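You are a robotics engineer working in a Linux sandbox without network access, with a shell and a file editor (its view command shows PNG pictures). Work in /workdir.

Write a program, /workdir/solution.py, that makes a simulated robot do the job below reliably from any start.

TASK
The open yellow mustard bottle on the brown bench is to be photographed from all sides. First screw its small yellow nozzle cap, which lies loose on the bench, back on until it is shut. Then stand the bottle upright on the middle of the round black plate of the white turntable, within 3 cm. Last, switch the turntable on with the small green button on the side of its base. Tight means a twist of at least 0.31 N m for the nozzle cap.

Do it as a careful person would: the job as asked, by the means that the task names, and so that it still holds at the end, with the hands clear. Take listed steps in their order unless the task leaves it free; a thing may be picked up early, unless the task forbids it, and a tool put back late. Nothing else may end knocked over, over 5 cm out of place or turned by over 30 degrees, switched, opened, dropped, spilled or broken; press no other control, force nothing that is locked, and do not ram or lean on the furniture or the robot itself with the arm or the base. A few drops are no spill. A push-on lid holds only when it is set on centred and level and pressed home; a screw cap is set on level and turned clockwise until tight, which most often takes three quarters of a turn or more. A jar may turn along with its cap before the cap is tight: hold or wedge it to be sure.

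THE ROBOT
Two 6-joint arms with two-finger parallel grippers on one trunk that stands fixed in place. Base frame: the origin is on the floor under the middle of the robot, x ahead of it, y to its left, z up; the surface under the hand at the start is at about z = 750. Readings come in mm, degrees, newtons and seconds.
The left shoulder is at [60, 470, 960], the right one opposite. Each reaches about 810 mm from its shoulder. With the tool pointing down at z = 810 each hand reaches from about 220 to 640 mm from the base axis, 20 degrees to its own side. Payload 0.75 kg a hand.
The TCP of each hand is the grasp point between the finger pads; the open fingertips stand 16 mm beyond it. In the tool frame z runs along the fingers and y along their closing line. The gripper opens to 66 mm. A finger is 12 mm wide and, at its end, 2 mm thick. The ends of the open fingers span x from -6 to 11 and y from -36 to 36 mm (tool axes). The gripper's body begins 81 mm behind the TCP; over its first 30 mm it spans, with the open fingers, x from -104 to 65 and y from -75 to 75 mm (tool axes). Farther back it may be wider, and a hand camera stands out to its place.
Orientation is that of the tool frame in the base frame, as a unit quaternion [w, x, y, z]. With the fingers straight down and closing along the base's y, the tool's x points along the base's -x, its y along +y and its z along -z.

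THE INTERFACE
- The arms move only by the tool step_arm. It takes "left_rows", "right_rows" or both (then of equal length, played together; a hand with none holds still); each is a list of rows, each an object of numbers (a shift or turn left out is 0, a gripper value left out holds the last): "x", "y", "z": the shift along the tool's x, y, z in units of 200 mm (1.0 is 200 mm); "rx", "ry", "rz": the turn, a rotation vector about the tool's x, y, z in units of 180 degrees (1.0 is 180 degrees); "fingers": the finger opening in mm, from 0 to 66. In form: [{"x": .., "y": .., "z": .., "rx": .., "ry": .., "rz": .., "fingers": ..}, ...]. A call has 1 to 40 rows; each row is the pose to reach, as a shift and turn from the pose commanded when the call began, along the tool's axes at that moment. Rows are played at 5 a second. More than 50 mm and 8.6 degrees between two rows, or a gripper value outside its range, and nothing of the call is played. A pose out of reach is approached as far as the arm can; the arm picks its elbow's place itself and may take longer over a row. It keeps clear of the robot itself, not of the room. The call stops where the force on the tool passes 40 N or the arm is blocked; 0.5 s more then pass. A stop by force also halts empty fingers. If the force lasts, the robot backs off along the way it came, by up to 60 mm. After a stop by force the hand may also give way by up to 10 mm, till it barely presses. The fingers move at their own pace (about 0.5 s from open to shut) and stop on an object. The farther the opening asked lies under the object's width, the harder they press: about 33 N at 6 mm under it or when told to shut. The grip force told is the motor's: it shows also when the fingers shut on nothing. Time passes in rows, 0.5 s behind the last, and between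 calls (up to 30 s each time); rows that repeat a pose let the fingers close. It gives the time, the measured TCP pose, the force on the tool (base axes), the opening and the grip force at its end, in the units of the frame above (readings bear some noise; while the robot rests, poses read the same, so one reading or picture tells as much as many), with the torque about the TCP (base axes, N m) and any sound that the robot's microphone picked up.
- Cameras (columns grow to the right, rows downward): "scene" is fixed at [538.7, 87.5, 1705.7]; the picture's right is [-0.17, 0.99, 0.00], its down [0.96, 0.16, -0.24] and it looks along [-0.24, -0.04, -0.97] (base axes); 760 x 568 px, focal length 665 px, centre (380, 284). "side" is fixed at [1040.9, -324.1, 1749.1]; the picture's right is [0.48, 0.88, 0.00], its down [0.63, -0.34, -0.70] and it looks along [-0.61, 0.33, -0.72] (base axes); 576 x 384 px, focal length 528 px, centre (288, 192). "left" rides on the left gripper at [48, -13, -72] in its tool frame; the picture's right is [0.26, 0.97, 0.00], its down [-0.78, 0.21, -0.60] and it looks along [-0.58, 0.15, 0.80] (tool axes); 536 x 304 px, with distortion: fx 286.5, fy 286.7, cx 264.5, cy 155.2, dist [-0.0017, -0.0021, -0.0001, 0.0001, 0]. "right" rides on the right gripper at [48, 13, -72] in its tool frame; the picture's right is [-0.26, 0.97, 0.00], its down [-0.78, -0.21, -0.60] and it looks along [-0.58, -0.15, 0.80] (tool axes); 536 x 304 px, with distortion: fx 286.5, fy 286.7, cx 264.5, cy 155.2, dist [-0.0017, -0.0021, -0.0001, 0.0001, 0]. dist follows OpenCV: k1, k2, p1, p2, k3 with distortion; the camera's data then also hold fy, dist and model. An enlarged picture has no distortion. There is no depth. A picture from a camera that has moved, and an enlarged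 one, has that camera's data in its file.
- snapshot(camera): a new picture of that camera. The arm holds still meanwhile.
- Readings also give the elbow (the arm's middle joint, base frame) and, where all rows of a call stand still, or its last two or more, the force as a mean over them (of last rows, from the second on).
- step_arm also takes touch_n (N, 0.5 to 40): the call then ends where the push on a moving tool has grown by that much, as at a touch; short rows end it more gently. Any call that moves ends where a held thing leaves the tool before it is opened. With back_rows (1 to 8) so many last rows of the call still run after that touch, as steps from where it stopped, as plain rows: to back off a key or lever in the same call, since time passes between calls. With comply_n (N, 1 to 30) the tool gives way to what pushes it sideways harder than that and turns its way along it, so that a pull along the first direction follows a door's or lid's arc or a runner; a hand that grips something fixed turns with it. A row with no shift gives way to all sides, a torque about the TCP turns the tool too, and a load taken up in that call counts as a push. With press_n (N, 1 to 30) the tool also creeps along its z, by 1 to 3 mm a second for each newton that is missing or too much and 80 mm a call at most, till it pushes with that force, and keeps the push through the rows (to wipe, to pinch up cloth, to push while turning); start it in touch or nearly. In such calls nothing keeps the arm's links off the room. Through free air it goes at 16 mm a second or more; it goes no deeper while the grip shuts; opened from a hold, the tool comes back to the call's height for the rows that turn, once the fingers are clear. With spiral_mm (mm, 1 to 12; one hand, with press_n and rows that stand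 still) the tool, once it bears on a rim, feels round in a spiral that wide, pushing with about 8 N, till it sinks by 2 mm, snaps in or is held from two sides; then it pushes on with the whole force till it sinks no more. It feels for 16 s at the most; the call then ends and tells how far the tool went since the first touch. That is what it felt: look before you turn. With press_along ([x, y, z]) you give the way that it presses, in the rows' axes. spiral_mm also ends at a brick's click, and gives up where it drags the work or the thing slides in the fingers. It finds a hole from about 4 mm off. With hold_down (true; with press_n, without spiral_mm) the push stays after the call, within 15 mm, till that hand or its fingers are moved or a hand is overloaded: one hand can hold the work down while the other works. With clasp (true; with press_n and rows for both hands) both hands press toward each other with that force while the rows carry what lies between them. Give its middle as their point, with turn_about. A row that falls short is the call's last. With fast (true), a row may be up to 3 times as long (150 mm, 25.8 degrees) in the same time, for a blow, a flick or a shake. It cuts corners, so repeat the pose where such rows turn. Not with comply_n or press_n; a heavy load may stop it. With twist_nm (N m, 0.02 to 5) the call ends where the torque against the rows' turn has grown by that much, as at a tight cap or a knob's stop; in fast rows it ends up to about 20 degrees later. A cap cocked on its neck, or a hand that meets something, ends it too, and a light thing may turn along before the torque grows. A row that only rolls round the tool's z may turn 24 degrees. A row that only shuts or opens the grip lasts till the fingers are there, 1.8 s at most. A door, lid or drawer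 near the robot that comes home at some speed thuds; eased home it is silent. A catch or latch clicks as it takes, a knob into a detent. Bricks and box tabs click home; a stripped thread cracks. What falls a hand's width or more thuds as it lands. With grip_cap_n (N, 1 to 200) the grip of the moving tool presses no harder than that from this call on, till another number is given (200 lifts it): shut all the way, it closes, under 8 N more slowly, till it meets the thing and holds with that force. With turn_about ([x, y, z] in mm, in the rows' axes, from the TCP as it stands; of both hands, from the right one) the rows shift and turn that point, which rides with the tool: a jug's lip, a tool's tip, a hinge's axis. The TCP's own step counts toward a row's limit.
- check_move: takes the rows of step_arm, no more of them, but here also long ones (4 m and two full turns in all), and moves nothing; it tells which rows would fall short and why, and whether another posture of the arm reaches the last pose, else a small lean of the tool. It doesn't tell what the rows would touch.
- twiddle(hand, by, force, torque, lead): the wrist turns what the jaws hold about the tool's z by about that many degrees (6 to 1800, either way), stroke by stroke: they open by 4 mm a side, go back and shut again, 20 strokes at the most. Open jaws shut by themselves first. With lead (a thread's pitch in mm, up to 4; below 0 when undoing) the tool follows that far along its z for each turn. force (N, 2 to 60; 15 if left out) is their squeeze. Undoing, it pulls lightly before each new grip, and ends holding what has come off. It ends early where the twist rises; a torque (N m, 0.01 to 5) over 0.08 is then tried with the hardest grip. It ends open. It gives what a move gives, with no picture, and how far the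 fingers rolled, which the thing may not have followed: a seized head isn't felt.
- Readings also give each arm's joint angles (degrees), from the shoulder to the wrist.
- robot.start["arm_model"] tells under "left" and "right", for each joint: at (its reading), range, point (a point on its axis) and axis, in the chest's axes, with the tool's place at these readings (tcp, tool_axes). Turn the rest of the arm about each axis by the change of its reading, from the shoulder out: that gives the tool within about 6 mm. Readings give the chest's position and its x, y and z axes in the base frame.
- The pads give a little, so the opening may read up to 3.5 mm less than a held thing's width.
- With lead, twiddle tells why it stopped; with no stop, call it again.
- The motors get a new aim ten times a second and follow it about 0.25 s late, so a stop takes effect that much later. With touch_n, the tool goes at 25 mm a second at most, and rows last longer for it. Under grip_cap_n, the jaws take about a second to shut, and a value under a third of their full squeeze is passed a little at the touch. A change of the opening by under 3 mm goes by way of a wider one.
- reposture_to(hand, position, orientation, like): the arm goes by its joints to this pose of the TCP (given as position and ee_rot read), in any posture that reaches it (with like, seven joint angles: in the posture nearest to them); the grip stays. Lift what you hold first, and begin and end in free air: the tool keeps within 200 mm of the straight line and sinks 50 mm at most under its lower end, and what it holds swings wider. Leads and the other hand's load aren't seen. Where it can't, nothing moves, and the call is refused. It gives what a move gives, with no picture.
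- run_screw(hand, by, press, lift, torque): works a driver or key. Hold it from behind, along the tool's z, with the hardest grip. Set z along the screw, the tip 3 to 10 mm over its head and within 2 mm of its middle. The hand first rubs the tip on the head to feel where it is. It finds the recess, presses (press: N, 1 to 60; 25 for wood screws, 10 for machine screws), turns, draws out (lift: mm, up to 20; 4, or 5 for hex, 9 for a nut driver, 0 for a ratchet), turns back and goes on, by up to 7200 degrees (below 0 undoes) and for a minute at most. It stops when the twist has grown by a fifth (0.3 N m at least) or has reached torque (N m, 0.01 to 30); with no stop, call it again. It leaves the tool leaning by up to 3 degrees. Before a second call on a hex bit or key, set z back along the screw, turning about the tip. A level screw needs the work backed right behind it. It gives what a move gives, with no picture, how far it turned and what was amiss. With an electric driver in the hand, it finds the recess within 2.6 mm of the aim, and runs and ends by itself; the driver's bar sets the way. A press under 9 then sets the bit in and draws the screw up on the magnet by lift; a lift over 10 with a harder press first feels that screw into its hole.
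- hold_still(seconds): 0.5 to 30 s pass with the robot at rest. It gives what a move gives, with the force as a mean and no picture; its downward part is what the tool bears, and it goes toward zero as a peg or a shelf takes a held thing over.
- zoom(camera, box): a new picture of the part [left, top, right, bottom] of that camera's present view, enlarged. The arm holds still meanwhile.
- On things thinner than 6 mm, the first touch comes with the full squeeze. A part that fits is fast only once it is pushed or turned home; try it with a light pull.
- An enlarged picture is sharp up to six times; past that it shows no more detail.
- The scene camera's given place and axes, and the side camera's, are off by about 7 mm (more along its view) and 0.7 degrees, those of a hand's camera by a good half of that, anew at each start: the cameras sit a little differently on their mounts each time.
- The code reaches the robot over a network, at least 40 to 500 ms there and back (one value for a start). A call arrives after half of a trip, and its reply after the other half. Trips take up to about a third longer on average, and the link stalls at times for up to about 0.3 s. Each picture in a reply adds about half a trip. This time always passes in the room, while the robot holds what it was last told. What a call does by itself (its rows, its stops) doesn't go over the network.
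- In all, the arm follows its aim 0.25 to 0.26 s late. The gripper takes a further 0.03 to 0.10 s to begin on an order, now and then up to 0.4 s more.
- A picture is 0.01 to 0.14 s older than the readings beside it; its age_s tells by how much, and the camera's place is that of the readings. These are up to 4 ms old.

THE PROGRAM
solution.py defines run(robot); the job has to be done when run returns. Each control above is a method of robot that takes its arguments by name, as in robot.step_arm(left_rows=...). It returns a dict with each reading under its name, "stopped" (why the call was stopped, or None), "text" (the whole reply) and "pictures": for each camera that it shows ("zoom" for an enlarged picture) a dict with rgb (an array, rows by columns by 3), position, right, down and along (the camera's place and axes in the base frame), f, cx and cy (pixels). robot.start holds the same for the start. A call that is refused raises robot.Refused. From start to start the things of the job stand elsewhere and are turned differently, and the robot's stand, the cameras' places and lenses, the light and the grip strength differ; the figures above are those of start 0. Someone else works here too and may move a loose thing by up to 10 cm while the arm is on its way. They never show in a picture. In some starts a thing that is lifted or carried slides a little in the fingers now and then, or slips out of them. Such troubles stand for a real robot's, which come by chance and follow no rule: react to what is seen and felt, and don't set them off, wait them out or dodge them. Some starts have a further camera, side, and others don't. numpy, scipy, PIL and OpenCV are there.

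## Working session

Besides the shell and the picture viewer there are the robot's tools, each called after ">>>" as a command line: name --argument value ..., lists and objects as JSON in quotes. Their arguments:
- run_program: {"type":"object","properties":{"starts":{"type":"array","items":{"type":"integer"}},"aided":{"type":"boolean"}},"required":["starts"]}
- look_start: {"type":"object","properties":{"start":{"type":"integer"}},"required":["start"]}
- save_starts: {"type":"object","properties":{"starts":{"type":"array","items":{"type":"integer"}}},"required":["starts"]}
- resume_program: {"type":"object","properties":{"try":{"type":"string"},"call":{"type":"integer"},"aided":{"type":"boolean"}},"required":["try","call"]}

Start 0 reads:
time: 0.0
left_position: [370.1, 194.9, 1037.3]
left_ee_rot: [-0.004, 0.001, 1.0, 0.004]
left_contact_force: [0.8, -0.1, 0.9]
left_wrist_torque: [-0.06, -0.06, 0.0]
left_opening: 65.8
left_finger_force: 0.1
left_joint angles: [41.6, 11.3, 0.0, 79.8, 0.0, 89.7, 41.4]
left_elbow: [147.7, 390.2, 1241.2]
right_position: [344.9, -80.7, 1014.5]
right_ee_rot: [-0.004, 0.0, 1.0, -0.005]
right_contact_force: [0.4, 1.5, 0.3]
right_wrist_torque: [-0.04, 0.0, 0.04]
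right_opening: 65.9
right_finger_force: 0.1
right_joint angles: [53.8, 26.1, 0.0, 61.7, 0.1, 93.0, 53.8]
right_elbow: [170.9, -322.2, 1203.1]
chest position: [0.2, 0.0, 960.1]
chest axes: [[1.0, -0.0004, 0.0], [0.0004, 1.0, 0.0], [0.0, 0.0, 1.0]]
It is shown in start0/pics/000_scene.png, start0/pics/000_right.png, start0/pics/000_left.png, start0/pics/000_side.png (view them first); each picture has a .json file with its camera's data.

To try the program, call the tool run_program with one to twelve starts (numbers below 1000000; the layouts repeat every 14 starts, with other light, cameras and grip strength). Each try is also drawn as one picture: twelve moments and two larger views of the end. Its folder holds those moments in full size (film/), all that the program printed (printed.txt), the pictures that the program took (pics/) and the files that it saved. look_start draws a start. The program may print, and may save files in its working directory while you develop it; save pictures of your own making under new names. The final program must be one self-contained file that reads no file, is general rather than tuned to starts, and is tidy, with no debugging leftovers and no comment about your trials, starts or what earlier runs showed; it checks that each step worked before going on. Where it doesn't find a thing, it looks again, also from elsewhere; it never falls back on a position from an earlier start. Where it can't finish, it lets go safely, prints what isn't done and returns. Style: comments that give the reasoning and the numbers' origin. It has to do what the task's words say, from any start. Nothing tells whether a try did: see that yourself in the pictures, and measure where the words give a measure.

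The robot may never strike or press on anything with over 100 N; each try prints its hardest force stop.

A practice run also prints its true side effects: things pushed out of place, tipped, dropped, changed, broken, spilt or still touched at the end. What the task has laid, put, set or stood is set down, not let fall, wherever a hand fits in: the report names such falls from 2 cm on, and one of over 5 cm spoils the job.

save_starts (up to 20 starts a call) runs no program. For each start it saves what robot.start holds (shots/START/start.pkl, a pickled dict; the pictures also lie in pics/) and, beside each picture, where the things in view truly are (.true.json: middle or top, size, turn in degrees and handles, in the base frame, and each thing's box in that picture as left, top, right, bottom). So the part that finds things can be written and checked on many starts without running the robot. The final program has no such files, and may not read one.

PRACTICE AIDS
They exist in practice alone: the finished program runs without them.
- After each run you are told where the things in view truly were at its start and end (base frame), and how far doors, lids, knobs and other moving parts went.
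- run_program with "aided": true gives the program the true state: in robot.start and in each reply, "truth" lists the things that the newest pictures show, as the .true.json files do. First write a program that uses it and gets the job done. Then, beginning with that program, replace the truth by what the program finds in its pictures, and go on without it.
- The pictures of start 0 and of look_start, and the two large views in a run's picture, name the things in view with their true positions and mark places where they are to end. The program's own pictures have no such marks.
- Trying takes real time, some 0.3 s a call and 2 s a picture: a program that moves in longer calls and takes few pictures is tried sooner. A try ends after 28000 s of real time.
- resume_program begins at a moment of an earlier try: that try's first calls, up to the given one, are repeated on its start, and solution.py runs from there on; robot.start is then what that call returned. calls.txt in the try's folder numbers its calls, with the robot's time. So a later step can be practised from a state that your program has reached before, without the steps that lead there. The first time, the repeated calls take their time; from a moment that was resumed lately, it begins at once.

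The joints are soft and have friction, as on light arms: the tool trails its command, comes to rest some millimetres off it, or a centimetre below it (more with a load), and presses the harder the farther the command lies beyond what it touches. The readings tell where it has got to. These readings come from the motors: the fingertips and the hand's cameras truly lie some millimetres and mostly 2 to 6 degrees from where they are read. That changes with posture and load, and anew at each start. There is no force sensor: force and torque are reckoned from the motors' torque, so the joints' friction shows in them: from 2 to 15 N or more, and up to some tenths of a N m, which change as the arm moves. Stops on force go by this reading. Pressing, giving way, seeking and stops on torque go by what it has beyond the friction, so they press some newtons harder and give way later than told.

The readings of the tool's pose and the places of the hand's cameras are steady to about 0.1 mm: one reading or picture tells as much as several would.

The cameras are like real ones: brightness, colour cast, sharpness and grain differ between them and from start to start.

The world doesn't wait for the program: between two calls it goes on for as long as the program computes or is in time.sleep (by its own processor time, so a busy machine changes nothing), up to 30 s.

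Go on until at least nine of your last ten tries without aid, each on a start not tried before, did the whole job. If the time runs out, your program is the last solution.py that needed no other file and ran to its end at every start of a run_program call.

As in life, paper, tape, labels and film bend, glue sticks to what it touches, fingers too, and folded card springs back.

```bash
cd /workdir; ls -laR . | head -50; cat start0/pics/*.json; nproc; free -g; python3 -c "import numpy, scipy, cv2, PIL; print(numpy.__version__, scipy.__version__, cv2.__version__, PIL.__version__)"
```

```text
.:
total 16
drwxr-xr-x  4 agent agent 4096 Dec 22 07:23 .
drwxr-xr-x 22 root  root  4096 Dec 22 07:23 ..
drwxr-xr-x  2 agent agent 4096 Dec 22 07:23 pics
drwxr-xr-x  3 agent agent 4096 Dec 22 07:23 start0

./pics:
total 8
drwxr-xr-x 2 agent agent 4096 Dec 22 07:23 .
drwxr-xr-x 4 agent agent 4096 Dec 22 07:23 ..

./start0:
total 12
drwxr-xr-x 3 agent agent 4096 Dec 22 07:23 .
drwxr-xr-x 4 agent agent 4096 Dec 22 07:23 ..
drwxr-xr-x 2 agent agent 4096 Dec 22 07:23 pics

./start0/pics:
total 1264
drwxr-xr-x 2 agent agent   4096 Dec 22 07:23 .
drwxr-xr-x 3 agent agent   4096 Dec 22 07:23 ..
-rw-r--r-- 1 agent agent    274 Jan  1  1970 000_left.json
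-rw-r--r-- 1 agent agent 199474 Jan  1  1970 000_left.png
-rw-r--r-- 1 agent agent    276 Jan  1  1970 000_right.json
-rw-r--r-- 1 agent agent 200480 Jan  1  1970 000_right.png
-rw-r--r-- 1 agent agent    195 Jan  1  1970 000_scene.json
-rw-r--r-- 1 agent agent 541757 Jan  1  1970 000_scene.png
-rw-r--r-- 1 agent agent    195 Jan  1  1970 000_side.json
-rw-r--r-- 1 agent agent 322968 Jan  1  1970 000_side.png
{"position": [323.0, 182.0, 1110.0], "right": [-0.2542, 0.9671, 0.0097], "down": [0.782, 0.1996, 0.5903], "along": [0.569, 0.1577, -0.8071], "f": 286.5, "cx": 264.5, "cy": 155.2, "fy": 286.7, "dist": [-0.0017, -0.0021, -0.0001, 0.0001, 0], "model": "radial", "age_s": 0.084}{"position": [296.7, -66.6, 1086.6], "right": [0.2561, 0.9666, -0.015], "down": [0.7815, -0.1978, 0.5917], "along": [0.5689, -0.1633, -0.806], "f": 286.5, "cx": 264.5, "cy": 155.2, "fy": 286.7, "dist": [-0.0017, -0.0021, -0.0001, 0.0001, 0], "model": "radial", "age_s": 0.101}{"position": [538.7, 87.5, 1705.7], "right": [-0.1656, 0.9862, 0.0], "down": [0.9577, 0.1608, -0.2385], "along": [-0.2352, -0.0395, -0.9711], "f": 664.6, "cx": 380.0, "cy": 284.0, "age_s": 0.095}{"position": [1040.9, -324.1, 1749.1], "right": [0.4756, 0.8797, 0.0], "down": [0.6307, -0.341, -0.6971], "along": [-0.6132, 0.3315, -0.717], "f": 527.5, "cx": 288.0, "cy": 192.0, "age_s": 0.099}2
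               total        used        free      shared  buff/cache   available
Mem:               3           0           3           0           0           3
Swap:              0           0           0
2.3.5 1.16.1 4.12.0 12.3.0
```

View /workdir/start0/pics/000_scene.png

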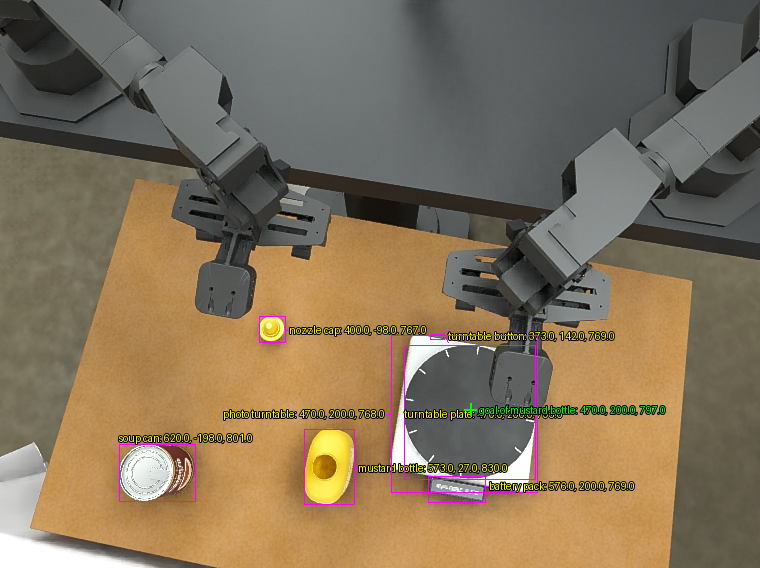

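View /workdir/start0/pics/000_right.png

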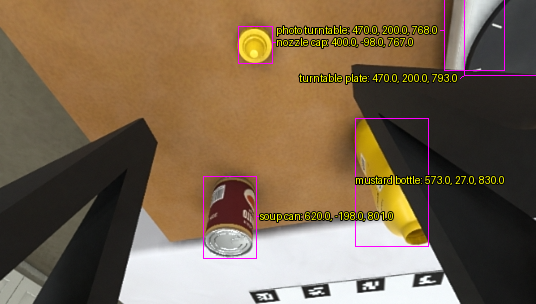

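View /workdir/start0/pics/000_left.png

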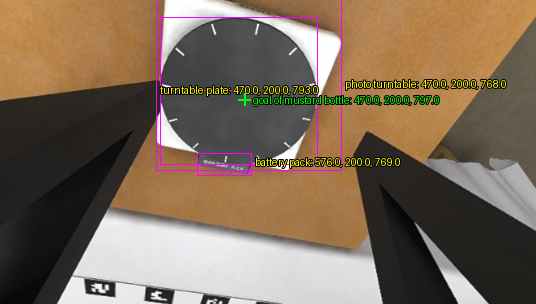

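View /workdir/start0/pics/000_side.png

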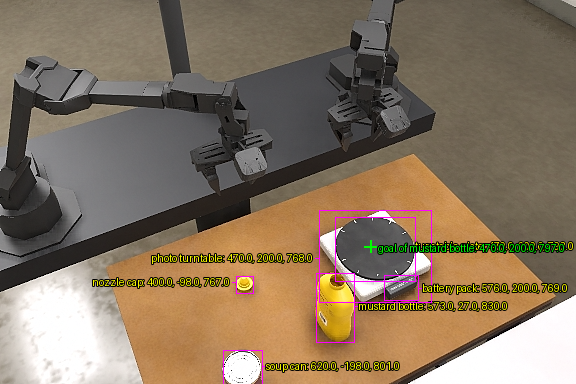

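>>> save_starts --starts '[0,1,2,3,4,5,6,7,8,9,10,11,12,13,14,15,16,17,18,19]'

```text
shots/0: start.pkl, pics/000_scene.true.json, pics/000_right.true.json, pics/000_left.true.json, pics/000_side.true.json
shots/1: start.pkl, pics/000_scene.true.json, pics/000_right.true.json, pics/000_left.true.json, pics/000_side.true.json
shots/2: start.pkl, pics/000_scene.true.json, pics/000_right.true.json, pics/000_left.true.json, pics/000_side.true.json
shots/3: start.pkl, pics/000_scene.true.json, pics/000_right.true.json, pics/000_left.true.json, pics/000_side.true.json
shots/4: start.pkl, pics/000_scene.true.json, pics/000_right.true.json, pics/000_left.true.json, pics/000_side.true.json
shots/5: start.pkl, pics/000_scene.true.json, pics/000_right.true.json, pics/000_left.true.json, pics/000_side.true.json
shots/6: start.pkl, pics/000_scene.true.json, pics/000_right.true.json, pics/000_left.true.json, pics/000_side.true.json
shots/7: start.pkl, pics/000_scene.true.json, pics/000_right.true.json, pics/000_left.true.json, pics/000_side.true.json
shots/8: start.pkl, pics/000_scene.true.json, pics/000_right.true.json, pics/000_left.true.json, pics/000_side.true.json
shots/9: start.pkl, pics/000_scene.true.json, pics/000_right.true.json, pics/000_left.true.json, pics/000_side.true.json
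shots/10: start.pkl, pics/000_scene.true.json, pics/000_right.true.json, pics/000_left.true.json, pics/000_side.true.json
shots/11: start.pkl, pics/000_scene.true.json, pics/000_right.true.json, pics/000_left.true.json, pics/000_side.true.json
shots/12: start.pkl, pics/000_scene.true.json, pics/000_right.true.json, pics/000_left.true.json, pics/000_side.true.json
shots/13: start.pkl, pics/000_scene.true.json, pics/000_right.true.json, pics/000_left.true.json, pics/000_side.true.json
shots/14: start.pkl, pics/000_scene.true.json, pics/000_right.true.json, pics/000_left.true.json, pics/000_side.true.json
shots/15: start.pkl, pics/000_scene.true.json, pics/000_right.true.json, pics/000_left.true.json, pics/000_side.true.json
shots/16: start.pkl, pics/000_scene.true.json, pics/000_right.true.json, pics/000_left.true.json, pics/000_side.true.json
shots/17: start.pkl, pics/000_scene.true.json, pics/000_right.true.json, pics/000_left.true.json, pics/000_side.true.json
shots/18: start.pkl, pics/000_scene.true.json, pics/000_right.true.json, pics/000_left.true.json, pics/000_side.true.json
shots/19: start.pkl, pics/000_scene.true.json, pics/000_right.true.json, pics/000_left.true.json, pics/000_side.true.json
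```

```bash
cd /workdir; ls shots/0 shots/0/pics shots/1/pics; cat shots/0/pics/000_scene.true.json; python3 -c "
import pickle
s=pickle.load(open('shots/0/start.pkl','rb'))
for k,v in s.items():
    if k=='pictures':
        for c,p in v.items(): print(c,{a:(b if a!='rgb' else b.shape) for a,b in p.items()})
    else: print(k,':',v)
"
```

```text
shots/0:
pics
start.pkl

shots/0/pics:
000_left.json
000_left.png
000_left.true.json
000_right.json
000_right.png
000_right.true.json
000_scene.json
000_scene.png
000_scene.true.json
000_side.json
000_side.png
000_side.true.json

shots/1/pics:
000_left.json
000_left.png
000_left.true.json
000_right.json
000_right.png
000_right.true.json
000_scene.json
000_scene.png
000_scene.true.json
000_side.json
000_side.png
000_side.true.json
{"time_s": 0.0, "things": [{"name": "mustard bottle", "centre": [573.0, 27.0, 830.0], "size": [91.0, 55.0, 160.0], "yaw": 180.0, "tilt": 0, "foot_top_z": [750.0, 910.0], "box": [304, 429, 354, 504]}, {"name": "photo turntable", "top": [470.0, 200.0, 797.0], "size": [130.0, 130.0], "yaw": 0.0}, {"name": "turntable button", "centre": [373.0, 142.0, 769.0], "handles": [[371.0, 142.0, 769.0]], "moves": "slides", "axis": [1.0, 0.0, 0.0], "now": -0.0, "shut_open": [0.0, 2.0], "box": [430, 334, 444, 339]}, {"name": "nozzle cap", "centre": [400.0, -98.0, 767.0], "size": [37.0, 37.0, 34.0], "yaw": 180.0, "tilt": 0, "foot_top_z": [750.0, 784.0], "box": [259, 316, 285, 342]}, {"name": "turntable plate", "centre": [470.0, 200.0, 793.0], "moves": "turns", "axis": [0.0, 0.0, 1.0], "pivot": [470.0, 200.0, 750.0], "now": -0.0, "shut_open": [0.0, 90.0], "box": [404, 345, 535, 479]}, {"name": "photo turntable", "centre": [470.0, 200.0, 768.0], "size": [190.0, 190.0, 36.0], "yaw": -90.0, "tilt": 0, "foot_top_z": [750.0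, 786.0], "box": [391, 335, 537, 492]}, {"name": "battery pack", "centre": [576.0, 200.0, 769.0], "size": [75.0, 21.0, 24.0], "yaw": -90.0, "tilt": 0, "foot_top_z": [757.0, 781.0], "box": [428, 476, 485, 502]}, {"name": "soup can", "centre": [620.0, -198.0, 801.0], "size": [67.0, 67.0, 102.0], "yaw": 180.0, "tilt": 0, "foot_top_z": [750.0, 852.0], "box": [119, 444, 195, 501]}]}stopped : None
text : time: 0.0
left_position: [370.1, 194.9, 1037.3]
left_ee_rot: [-0.004, 0.001, 1.0, 0.004]
left_contact_force: [0.8, -0.1, 0.9]
left_wrist_torque: [-0.06, -0.06, 0.0]
left_opening: 65.8
left_finger_force: 0.1
left_joint angles: [41.6, 11.3, 0.0, 79.8, 0.0, 89.7, 41.4]
left_elbow: [147.7, 390.2, 1241.2]
right_position: [344.9, -80.7, 1014.5]
right_ee_rot: [-0.004, 0.0, 1.0, -0.005]
right_contact_force: [0.4, 1.5, 0.3]
right_wrist_torque: [-0.04, 0.0, 0.04]
right_opening: 65.9
right_finger_force: 0.1
right_joint angles: [53.8, 26.1, 0.0, 61.7, 0.1, 93.0, 53.8]
right_elbow: [170.9, -322.2, 1203.1]
chest position: [0.2, 0.0, 960.1]
chest axes: [[1.0, -0.0004, 0.0], [0.0004, 1.0, 0.0], [0.0, 0.0, 1.0]]
time : 0.0
left_position : [370.1, 194.9, 1037.3]
left_ee_rot : [-0.004, 0.001, 1.0, 0.004]
left_contact_force : [0.8, -0.1, 0.9]
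left_wrist_torque : [-0.06, -0.06, 0.0]
left_opening : 65.8
left_finger_force : 0.1
left_joint angles : [41.6, 11.3, 0.0, 79.8, 0.0, 89.7, 41.4]
left_elbow : [147.7, 390.2, 1241.2]
right_position : [344.9, -80.7, 1014.5]
right_ee_rot : [-0.004, 0.0, 1.0, -0.005]
right_contact_force : [0.4, 1.5, 0.3]
right_wrist_torque : [-0.04, 0.0, 0.04]
right_opening : 65.9
right_finger_force : 0.1
right_joint angles : [53.8, 26.1, 0.0, 61.7, 0.1, 93.0, 53.8]
right_elbow : [170.9, -322.2, 1203.1]
chest position : [0.2, 0.0, 960.1]
chest axes : [[1.0, -0.0004, 0.0], [0.0004, 1.0, 0.0], [0.0, 0.0, 1.0]]
scene {'position': array([ 538.7,   87.5, 1705.7]), 'right': array([-0.1656,  0.9862,  0.    ]), 'down': array([ 0.9577,  0.1608, -0.2385]), 'along': array([-0.2352, -0.0395, -0.9711]), 'f': 664.6, 'cx': 380.0, 'cy': 284.0, 'age_s': 0.095, 'rgb': (568, 760, 3)}
right {'position': array([ 296.7,  -66.6, 1086.6]), 'right': array([ 0.2561,  0.9666, -0.015 ]), 'down': array([ 0.7815, -0.1978,  0.5917]), 'along': array([ 0.5689, -0.1633, -0.806 ]), 'f': 286.5, 'cx': 264.5, 'cy': 155.2, 'fy': 286.7, 'dist': array([-0.0017, -0.0021, -0.0001,  0.0001,  0.    ]), 'model': 'radial', 'age_s': 0.101, 'rgb': (304, 536, 3)}
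left {'position': array([ 323.,  182., 1110.]), 'right': array([-0.2542,  0.9671,  0.0097]), 'down': array([0.782 , 0.1996, 0.5903]), 'along': array([ 0.569 ,  0.1577, -0.8071]), 'f': 286.5, 'cx': 264.5, 'cy': 155.2, 'fy': 286.7, 'dist': array([-0.0017, -0.0021, -0.0001,  0.0001,  0.    ]), 'model': 'radial', 'age_s': 0.084, 'rgb': (304, 536, 3)}
side {'position': array([1040.9, -324.1, 1749.1]), 'right': array([0.4756, 0.8797, 0.    ]), 'down': array([ 0.6307, -0.341 , -0.6971]), 'along': array([-0.6132,  0.3315, -0.717 ]), 'f': 527.5, 'cx': 288.0, 'cy': 192.0, 'age_s': 0.099, 'rgb': (384, 576, 3)}
arm_model : {'left': {'at': [41.57, 11.26, 0.0, 79.8, -0.02, 89.7, 41.44], 'range': [[-175.0, 175.0], [-104.0, 70.0], [0.0, 0.0], [2.0, 178.0], [-175.0, 175.0], [-105.0, 126.0], [-175.0, 175.0]], 'point': [[60.0, 470.0, -48.0], [60.0, 470.0, 0.0], [60.0, 470.0, 0.0], [147.5, 392.4, 282.6], [297.1, 259.7, 278.9], [371.9, 193.4, 277.0], [370.9, 194.3, 172.3]], 'axis': [[0.0, 0.0, -1.0], [0.6635, 0.7482, 0.0], [0.0, 0.0, 0.0], [0.6635, 0.7482, 0.0], [-0.748, 0.6634, 0.0186], [0.6635, 0.7482, 0.0003], [0.0098, -0.0091, 0.9999]], 'slides': [False, False, False, False, False, False, False], 'tcp': [370.1, 195.2, 77.3], 'tool_axes': [[-1.0, 0.0014, 0.009], [0.0015, 1.0, 0.0091], [-0.009, 0.0091, -0.9999]]}, 'right': {'at': [53.79, 26.13, 0.0, 61.71, 0.06, 92.99, 53.76], 'range': [[-175.0, 175.0], [-104.0, 70.0], [0.0, 0.0], [2.0, 178.0], [-175.0, 175.0], [-105.0, 126.0], [-175.0, 175.0]], 'point': [[60.0, -470.0, -48.1], [60.0, -470.0, 0.0], [60.0, -470.0, 0.0], [169.6, -320.2, 243.1], [287.7, -159.0, 250.6], [346.7, -78.3, 254.4], [345.7, -79.5, 149.6]], 'axis': [[0.0, 0.0, 1.0], [-0.8069, 0.5907, 0.0], [0.0, 0.0, 0.0], [-0.8069, 0.5907, 0.0], [0.5903, 0.8063, 0.0375], [-0.8069, 0.5906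, 0.0011], [-0.0095, -0.0112, -0.9999]], 'slides': [False, False, False, False, False, False, False], 'tcp': [344.9, -80.6, 54.6], 'tool_axes': [[-1.0, 0.0001, 0.0087], [0.0, 0.9999, -0.0112], [-0.0087, -0.0112, -0.9999]]}}
```

```bash
cd /workdir; mkdir -p tmp; cat > tmp/summ.py <<'E'
import pickle, json, os, numpy as np
from PIL import Image
for i in range(20):
    s=pickle.load(open(f'shots/{i}/start.pkl','rb'))
    t=json.load(open(f'shots/{i}/pics/000_scene.true.json'))['things']
    print('---',i, list(s['pictures']), s['left_position'], s['right_position'], s['chest position'], np.round(s['pictures']['scene']['position']), s['pictures']['scene']['f'])
    for o in t:
        if o['name'] in('turntable plate',): continue
        if 'top' in o: continue
        print('   ',o['name'],o.get('centre'),o.get('size'),o.get('yaw'),o.get('axis',''),o.get('foot_top_z',''))
ims=[Image.open(f'shots/{i}/pics/000_scene.png') for i in range(14)]
for k in range(0,14,4):
    W=Image.new('RGB',(1520,1136))
    for j,im in enumerate(ims[k:k+4]): W.paste(im,((j%2)*760,(j//2)*568))
    W.save(f'tmp/m{k//4}.png')
E
python3 tmp/summ.py
```

```text
--- 0 ['scene', 'right', 'left', 'side'] [370.1, 194.9, 1037.3] [344.9, -80.7, 1014.5] [0.2, 0.0, 960.1] [ 539.   88. 1706.] 664.6
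    mustard bottle [573.0, 27.0, 830.0] [91.0, 55.0, 160.0] 180.0  [750.0, 910.0]
    turntable button [373.0, 142.0, 769.0] None None [1.0, 0.0, 0.0] 
    nozzle cap [400.0, -98.0, 767.0] [37.0, 37.0, 34.0] 180.0  [750.0, 784.0]
    photo turntable [470.0, 200.0, 768.0] [190.0, 190.0, 36.0] -90.0  [750.0, 786.0]
    battery pack [576.0, 200.0, 769.0] [75.0, 21.0, 24.0] -90.0  [757.0, 781.0]
    soup can [620.0, -198.0, 801.0] [67.0, 67.0, 102.0] 180.0  [750.0, 852.0]
--- 1 ['scene', 'right', 'left', 'side'] [285.5, 51.9, 1069.3] [330.2, -256.9, 1072.7] [0.1, 0.0, 960.0] [ 597.  -56. 2078.] 780.3
    mustard bottle [444.0, -171.0, 830.0] [91.0, 55.0, 160.0] 180.0  [750.0, 910.0]
    turntable button [373.0, 42.0, 769.0] None None [1.0, 0.0, 0.0] 
    nozzle cap [299.0, -230.0, 767.0] [37.0, 37.0, 34.0] 180.0  [750.0, 784.0]
    soup can [519.0, -330.0, 801.0] [67.0, 67.0, 102.0] 180.0  [750.0, 852.0]
    photo turntable [470.0, 100.0, 768.0] [190.0, 190.0, 36.0] -90.0  [750.0, 786.0]
    battery pack [576.0, 100.0, 769.0] [75.0, 21.0, 24.0] -90.0  [757.0, 781.0]
--- 2 ['scene', 'right', 'left', 'side'] [277.1, 84.4, 1076.6] [304.0, -180.8, 1088.5] [0.2, -0.2, 960.1] [ 595. -257. 2025.] 780.3
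    mustard bottle [510.0, -114.0, 830.0] [91.0, 55.0, 160.0] 180.0  [750.0, 910.0]
    turntable button [373.0, 92.0, 769.0] None None [1.0, 0.0, 0.0] 
    nozzle cap [400.0, -100.0, 767.0] [37.0, 37.0, 34.0] 180.0  [750.0, 784.0]
    photo turntable [470.0, 150.0, 768.0] [190.0, 190.0, 36.0] -90.0  [750.0, 786.0]
    soup can [620.0, -200.0, 801.0] [67.0, 67.0, 102.0] 180.0  [750.0, 852.0]
    battery pack [576.0, 150.0, 769.0] [75.0, 21.0, 24.0] -90.0  [757.0, 781.0]
--- 3 ['scene', 'right', 'left', 'side'] [338.5, 246.3, 1092.9] [342.0, -92.1, 1015.1] [0.1, -0.0, 960.1] [ 339.  -89. 2130.] 780.3
    mustard bottle [420.0, 56.0, 830.0] [91.0, 55.0, 160.0] 180.0  [750.0, 910.0]
    nozzle cap [350.0, -188.0, 767.0] [37.0, 37.0, 34.0] -180.0  [750.0, 784.0]
    photo turntable [420.0, 200.0, 768.0] [190.0, 190.0, 36.0] -90.0  [750.0, 786.0]
    soup can [570.0, -288.0, 801.0] [67.0, 67.0, 102.0] 180.0  [750.0, 852.0]
    battery pack [526.0, 200.0, 769.0] [75.0, 21.0, 24.0] -90.0  [757.0, 781.0]
--- 4 ['scene', 'right', 'left', 'side'] [388.0, 245.2, 1016.9] [420.1, -765.9, 1005.4] [0.1, 0.0, 959.9] [ 435.    4. 2307.] 780.3
    mustard bottle [563.0, -51.0, 830.0] [91.0, 55.0, 160.0] 180.0  [750.0, 910.0]
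    photo turntable [470.0, 200.0, 768.0] [190.0, 190.0, 36.0] -90.0  [750.0, 786.0]
    battery pack [576.0, 200.0, 769.0] [75.0, 21.0, 24.0] -90.0  [757.0, 781.0]
    nozzle cap [400.0, -99.0, 767.0] [37.0, 37.0, 34.0] 180.0  [750.0, 784.0]
--- 5 ['scene', 'right', 'left', 'side'] [262.6, 124.4, 1098.4] [337.6, -106.3, 1040.8] [-0.2, 0.1, 960.0] [ 473.  -56. 1768.] 780.3
    mustard bottle [370.0, 26.0, 830.0] [91.0, 55.0, 160.0] 180.0  [750.0, 910.0]
    turntable button [423.0, 142.0, 769.0] None None [1.0, 0.0, 0.0] 
    nozzle cap [308.0, -130.0, 767.0] [37.0, 37.0, 34.0] 180.0  [750.0, 784.0]
    soup can [528.0, -230.0, 801.0] [67.0, 67.0, 102.0] 180.0  [750.0, 852.0]
    photo turntable [520.0, 200.0, 768.0] [190.0, 190.0, 36.0] -90.0  [750.0, 786.0]
--- 6 ['scene', 'right', 'left', 'side'] [276.4, 90.2, 1076.5] [303.9, -181.8, 1075.8] [-0.0, -0.3, 960.1] [ 528. -123. 1735.] 780.3
    mustard bottle [389.0, -147.0, 830.0] [91.0, 55.0, 160.0] 180.0  [750.0, 910.0]
    turntable button [373.0, 92.0, 769.0] None None [1.0, 0.0, 0.0] 
    nozzle cap [400.0, -245.0, 767.0] [37.0, 37.0, 34.0] 180.0  [750.0, 784.0]
    photo turntable [470.0, 150.0, 768.0] [190.0, 190.0, 36.0] -90.0  [750.0, 786.0]
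    battery pack [576.0, 150.0, 769.0] [75.0, 21.0, 24.0] -90.0  [757.0, 781.0]
    soup can [620.0, -345.0, 801.0] [67.0, 67.0, 102.0] 180.0  [750.0, 852.0]
--- 7 ['scene', 'right', 'left', 'side'] [273.7, 96.0, 1069.8] [308.2, -175.5, 1067.1] [0.0, -0.0, 960.0] [ 292.  -82. 1764.] 780.3
    mustard bottle [391.0, -55.0, 830.0] [91.0, 55.0, 160.0] 180.0  [750.0, 910.0]
    turntable button [373.0, 92.0, 769.0] None None [1.0, 0.0, 0.0] 
    nozzle cap [287.0, -180.0, 767.0] [37.0, 37.0, 34.0] 180.0  [750.0, 784.0]
    soup can [507.0, -280.0, 801.0] [67.0, 67.0, 102.0] 180.0  [750.0, 852.0]
    photo turntable [470.0, 150.0, 768.0] [190.0, 190.0, 36.0] -90.0  [750.0, 786.0]
    battery pack [576.0, 150.0, 769.0] [75.0, 21.0, 24.0] -90.0  [757.0, 781.0]
--- 8 ['scene', 'right', 'left', 'side'] [350.2, 52.3, 1014.2] [298.5, -191.0, 1137.6] [0.0, 0.0, 960.1] [ 465. -211. 2078.] 780.3
    mustard bottle [453.0, -168.0, 830.0] [91.0, 55.0, 160.0] 180.0  [750.0, 910.0]
    turntable button [373.0, 42.0, 769.0] None None [1.0, 0.0, 0.0] 
    photo turntable [470.0, 100.0, 768.0] [190.0, 190.0, 36.0] -90.0  [750.0, 786.0]
    battery pack [576.0, 100.0, 769.0] [75.0, 21.0, 24.0] -90.0  [757.0, 781.0]
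    nozzle cap [353.0, -230.0, 767.0] [37.0, 37.0, 34.0] -180.0  [750.0, 784.0]
--- 9 ['scene', 'right', 'left', 'side'] [332.7, 120.8, 1015.8] [311.0, -170.3, 1099.0] [-0.0, -0.0, 959.9] [ 458. -125. 1764.] 746.4
    mustard bottle [327.0, -112.0, 830.0] [91.0, 55.0, 160.0] 180.0  [750.0, 910.0]
    turntable button [373.0, 142.0, 769.0] None None [1.0, 0.0, 0.0] 
    photo turntable [470.0, 200.0, 768.0] [190.0, 190.0, 36.0] -90.0  [750.0, 786.0]
    nozzle cap [400.0, -235.0, 767.0] [37.0, 37.0, 34.0] -180.0  [750.0, 784.0]
    battery pack [576.0, 200.0, 769.0] [75.0, 21.0, 24.0] -90.0  [757.0, 781.0]
--- 10 ['scene', 'right', 'left', 'side'] [353.2, 223.8, 1058.6] [275.1, -91.7, 1092.0] [-0.1, -0.0, 960.0] [ 429.  180. 1765.] 559.3
    mustard bottle [316.0, -46.0, 830.0] [91.0, 55.0, 160.0] 180.0  [750.0, 910.0]
    turntable button [423.0, 142.0, 769.0] None None [1.0, 0.0, 0.0] 
    nozzle cap [319.0, -130.0, 767.0] [37.0, 37.0, 34.0] 180.0  [750.0, 784.0]
    photo turntable [520.0, 200.0, 768.0] [190.0, 190.0, 36.0] -90.0  [750.0, 786.0]
    battery pack [626.0, 200.0, 769.0] [75.0, 21.0, 24.0] -90.0  [757.0, 781.0]
    soup can [539.0, -230.0, 801.0] [67.0, 67.0, 102.0] 180.0  [750.0, 852.0]
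--- 11 ['scene', 'right', 'left', 'side'] [280.8, 72.2, 1052.0] [297.2, -192.8, 1135.3] [0.1, -0.2, 960.0] [ 524.  -70. 1722.] 758.9
    mustard bottle [484.0, -122.0, 830.0] [91.0, 55.0, 160.0] 180.0  [750.0, 910.0]
    turntable button [373.0, 42.0, 769.0] None None [1.0, 0.0, 0.0] 
    photo turntable [470.0, 100.0, 768.0] [190.0, 190.0, 36.0] -90.0  [750.0, 786.0]
    nozzle cap [341.0, -230.0, 767.0] [37.0, 37.0, 34.0] 180.0  [750.0, 784.0]
    battery pack [576.0, 100.0, 769.0] [75.0, 21.0, 24.0] -90.0  [757.0, 781.0]
    soup can [561.0, -330.0, 801.0] [67.0, 67.0, 102.0] 180.0  [750.0, 852.0]
--- 12 ['scene', 'right', 'left', 'side'] [345.7, 78.1, 1014.3] [302.1, -185.9, 1121.5] [0.1, 0.0, 960.1] [ 395. -192. 2084.] 780.3
    mustard bottle [378.0, -150.0, 830.0] [91.0, 55.0, 160.0] 180.0  [750.0, 910.0]
    photo turntable [420.0, 100.0, 768.0] [190.0, 190.0, 36.0] -90.0  [750.0, 786.0]
    battery pack [526.0, 100.0, 769.0] [75.0, 21.0, 24.0] -90.0  [757.0, 781.0]
    nozzle cap [417.0, -230.0, 767.0] [37.0, 37.0, 34.0] 180.0  [750.0, 784.0]
--- 13 ['scene', 'right', 'left', 'side'] [313.2, 165.6, 1074.7] [337.0, -107.8, 1015.6] [0.1, -0.1, 960.0] [  53.  -66. 1718.] 595.4
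    mustard bottle [377.0, 12.0, 830.0] [91.0, 55.0, 160.0] 180.0  [750.0, 910.0]
    turntable button [473.0, 92.0, 769.0] None None [1.0, 0.0, 0.0] 
    nozzle cap [351.0, -180.0, 767.0] [37.0, 37.0, 34.0] -180.0  [750.0, 784.0]
    soup can [571.0, -280.0, 801.0] [67.0, 67.0, 102.0] 180.0  [750.0, 852.0]
    photo turntable [570.0, 150.0, 768.0] [190.0, 190.0, 36.0] -90.0  [750.0, 786.0]
--- 14 ['scene', 'right', 'left', 'side'] [310.3, 171.1, 1064.9] [329.3, -130.7, 1041.4] [-0.2, -0.2, 960.2] [ 627.  -62. 1667.] 742.0
    mustard bottle [573.0, 27.0, 830.0] [91.0, 55.0, 160.0] 180.0  [750.0, 910.0]
    turntable button [373.0, 142.0, 769.0] None None [1.0, 0.0, 0.0] 
    nozzle cap [400.0, -98.0, 767.0] [37.0, 37.0, 34.0] 180.0  [750.0, 784.0]
    photo turntable [470.0, 200.0, 768.0] [190.0, 190.0, 36.0] -90.0  [750.0, 786.0]
    soup can [620.0, -198.0, 801.0] [67.0, 67.0, 102.0] 180.0  [750.0, 852.0]
    battery pack [576.0, 200.0, 769.0] [75.0, 21.0, 24.0] -90.0  [757.0, 781.0]
--- 15 ['scene', 'right', 'left', 'side'] [349.9, 56.2, 1014.6] [303.4, -183.0, 1112.0] [0.1, 0.0, 960.0] [ 444. -270. 1710.] 780.3
    mustard bottle [444.0, -171.0, 830.0] [91.0, 55.0, 160.0] 180.0  [750.0, 910.0]
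    turntable button [373.0, 42.0, 769.0] None None [1.0, 0.0, 0.0] 
    photo turntable [470.0, 100.0, 768.0] [190.0, 190.0, 36.0] -90.0  [750.0, 786.0]
    battery pack [576.0, 100.0, 769.0] [75.0, 21.0, 24.0] -90.0  [757.0, 781.0]
    nozzle cap [299.0, -230.0, 767.0] [37.0, 37.0, 34.0] 180.0  [750.0, 784.0]
    soup can [519.0, -330.0, 801.0] [67.0, 67.0, 102.0] 180.0  [750.0, 852.0]
--- 16 ['scene', 'right', 'left', 'side'] [277.9, 81.8, 1088.8] [329.0, -130.0, 1049.2] [-0.0, 0.1, 960.0] [ 583.  -36. 2052.] 780.3
    mustard bottle [510.0, -114.0, 830.0] [91.0, 55.0, 160.0] 180.0  [750.0, 910.0]
    turntable button [373.0, 92.0, 769.0] None None [1.0, 0.0, 0.0] 
    nozzle cap [400.0, -100.0, 767.0] [37.0, 37.0, 34.0] 180.0  [750.0, 784.0]
    photo turntable [470.0, 150.0, 768.0] [190.0, 190.0, 36.0] -90.0  [750.0, 786.0]
    soup can [620.0, -200.0, 801.0] [67.0, 67.0, 102.0] 180.0  [750.0, 852.0]
    battery pack [576.0, 150.0, 769.0] [75.0, 21.0, 24.0] -90.0  [757.0, 781.0]
--- 17 ['scene', 'right', 'left', 'side'] [318.9, 154.9, 1048.7] [333.5, -118.0, 1015.1] [0.3, 0.2, 960.2] [ -40. -104. 1723.] 780.3
    mustard bottle [420.0, 56.0, 830.0] [91.0, 55.0, 160.0] 180.0  [750.0, 910.0]
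    turntable button [323.0, 142.0, 769.0] None None [1.0, 0.0, 0.0] 
    nozzle cap [350.0, -188.0, 767.0] [37.0, 37.0, 34.0] -180.0  [750.0, 784.0]
    photo turntable [420.0, 200.0, 768.0] [190.0, 190.0, 36.0] -90.0  [750.0, 786.0]
    battery pack [526.0, 200.0, 769.0] [75.0, 21.0, 24.0] -90.0  [757.0, 781.0]
    soup can [570.0, -288.0, 801.0] [67.0, 67.0, 102.0] 180.0  [750.0, 852.0]
--- 18 ['scene', 'right', 'left', 'side'] [266.2, 115.3, 1068.9] [341.8, -702.0, 1076.9] [0.0, 0.1, 959.9] [ 572.  166. 2224.] 780.3
    mustard bottle [563.0, -51.0, 830.0] [91.0, 55.0, 160.0] 180.0  [750.0, 910.0]
    turntable button [373.0, 142.0, 769.0] None None [1.0, 0.0, 0.0] 
    photo turntable [470.0, 200.0, 768.0] [190.0, 190.0, 36.0] -90.0  [750.0, 786.0]
    nozzle cap [400.0, -99.0, 767.0] [37.0, 37.0, 34.0] 180.0  [750.0, 784.0]
    battery pack [576.0, 200.0, 769.0] [75.0, 21.0, 24.0] -90.0  [757.0, 781.0]
--- 19 ['scene', 'right', 'left', 'side'] [290.6, 203.4, 1112.8] [276.5, -88.0, 1060.6] [-0.1, 0.0, 960.2] [ 400.   52. 1785.] 584.6
    mustard bottle [370.0, 26.0, 830.0] [91.0, 55.0, 160.0] 180.0  [750.0, 910.0]
    turntable button [423.0, 142.0, 769.0] None None [1.0, 0.0, 0.0] 
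    nozzle cap [308.0, -130.0, 767.0] [37.0, 37.0, 34.0] 180.0  [750.0, 784.0]
    soup can [528.0, -230.0, 801.0] [67.0, 67.0, 102.0] 180.0  [750.0, 852.0]
    photo turntable [520.0, 200.0, 768.0] [190.0, 190.0, 36.0] -90.0  [750.0, 786.0]
```

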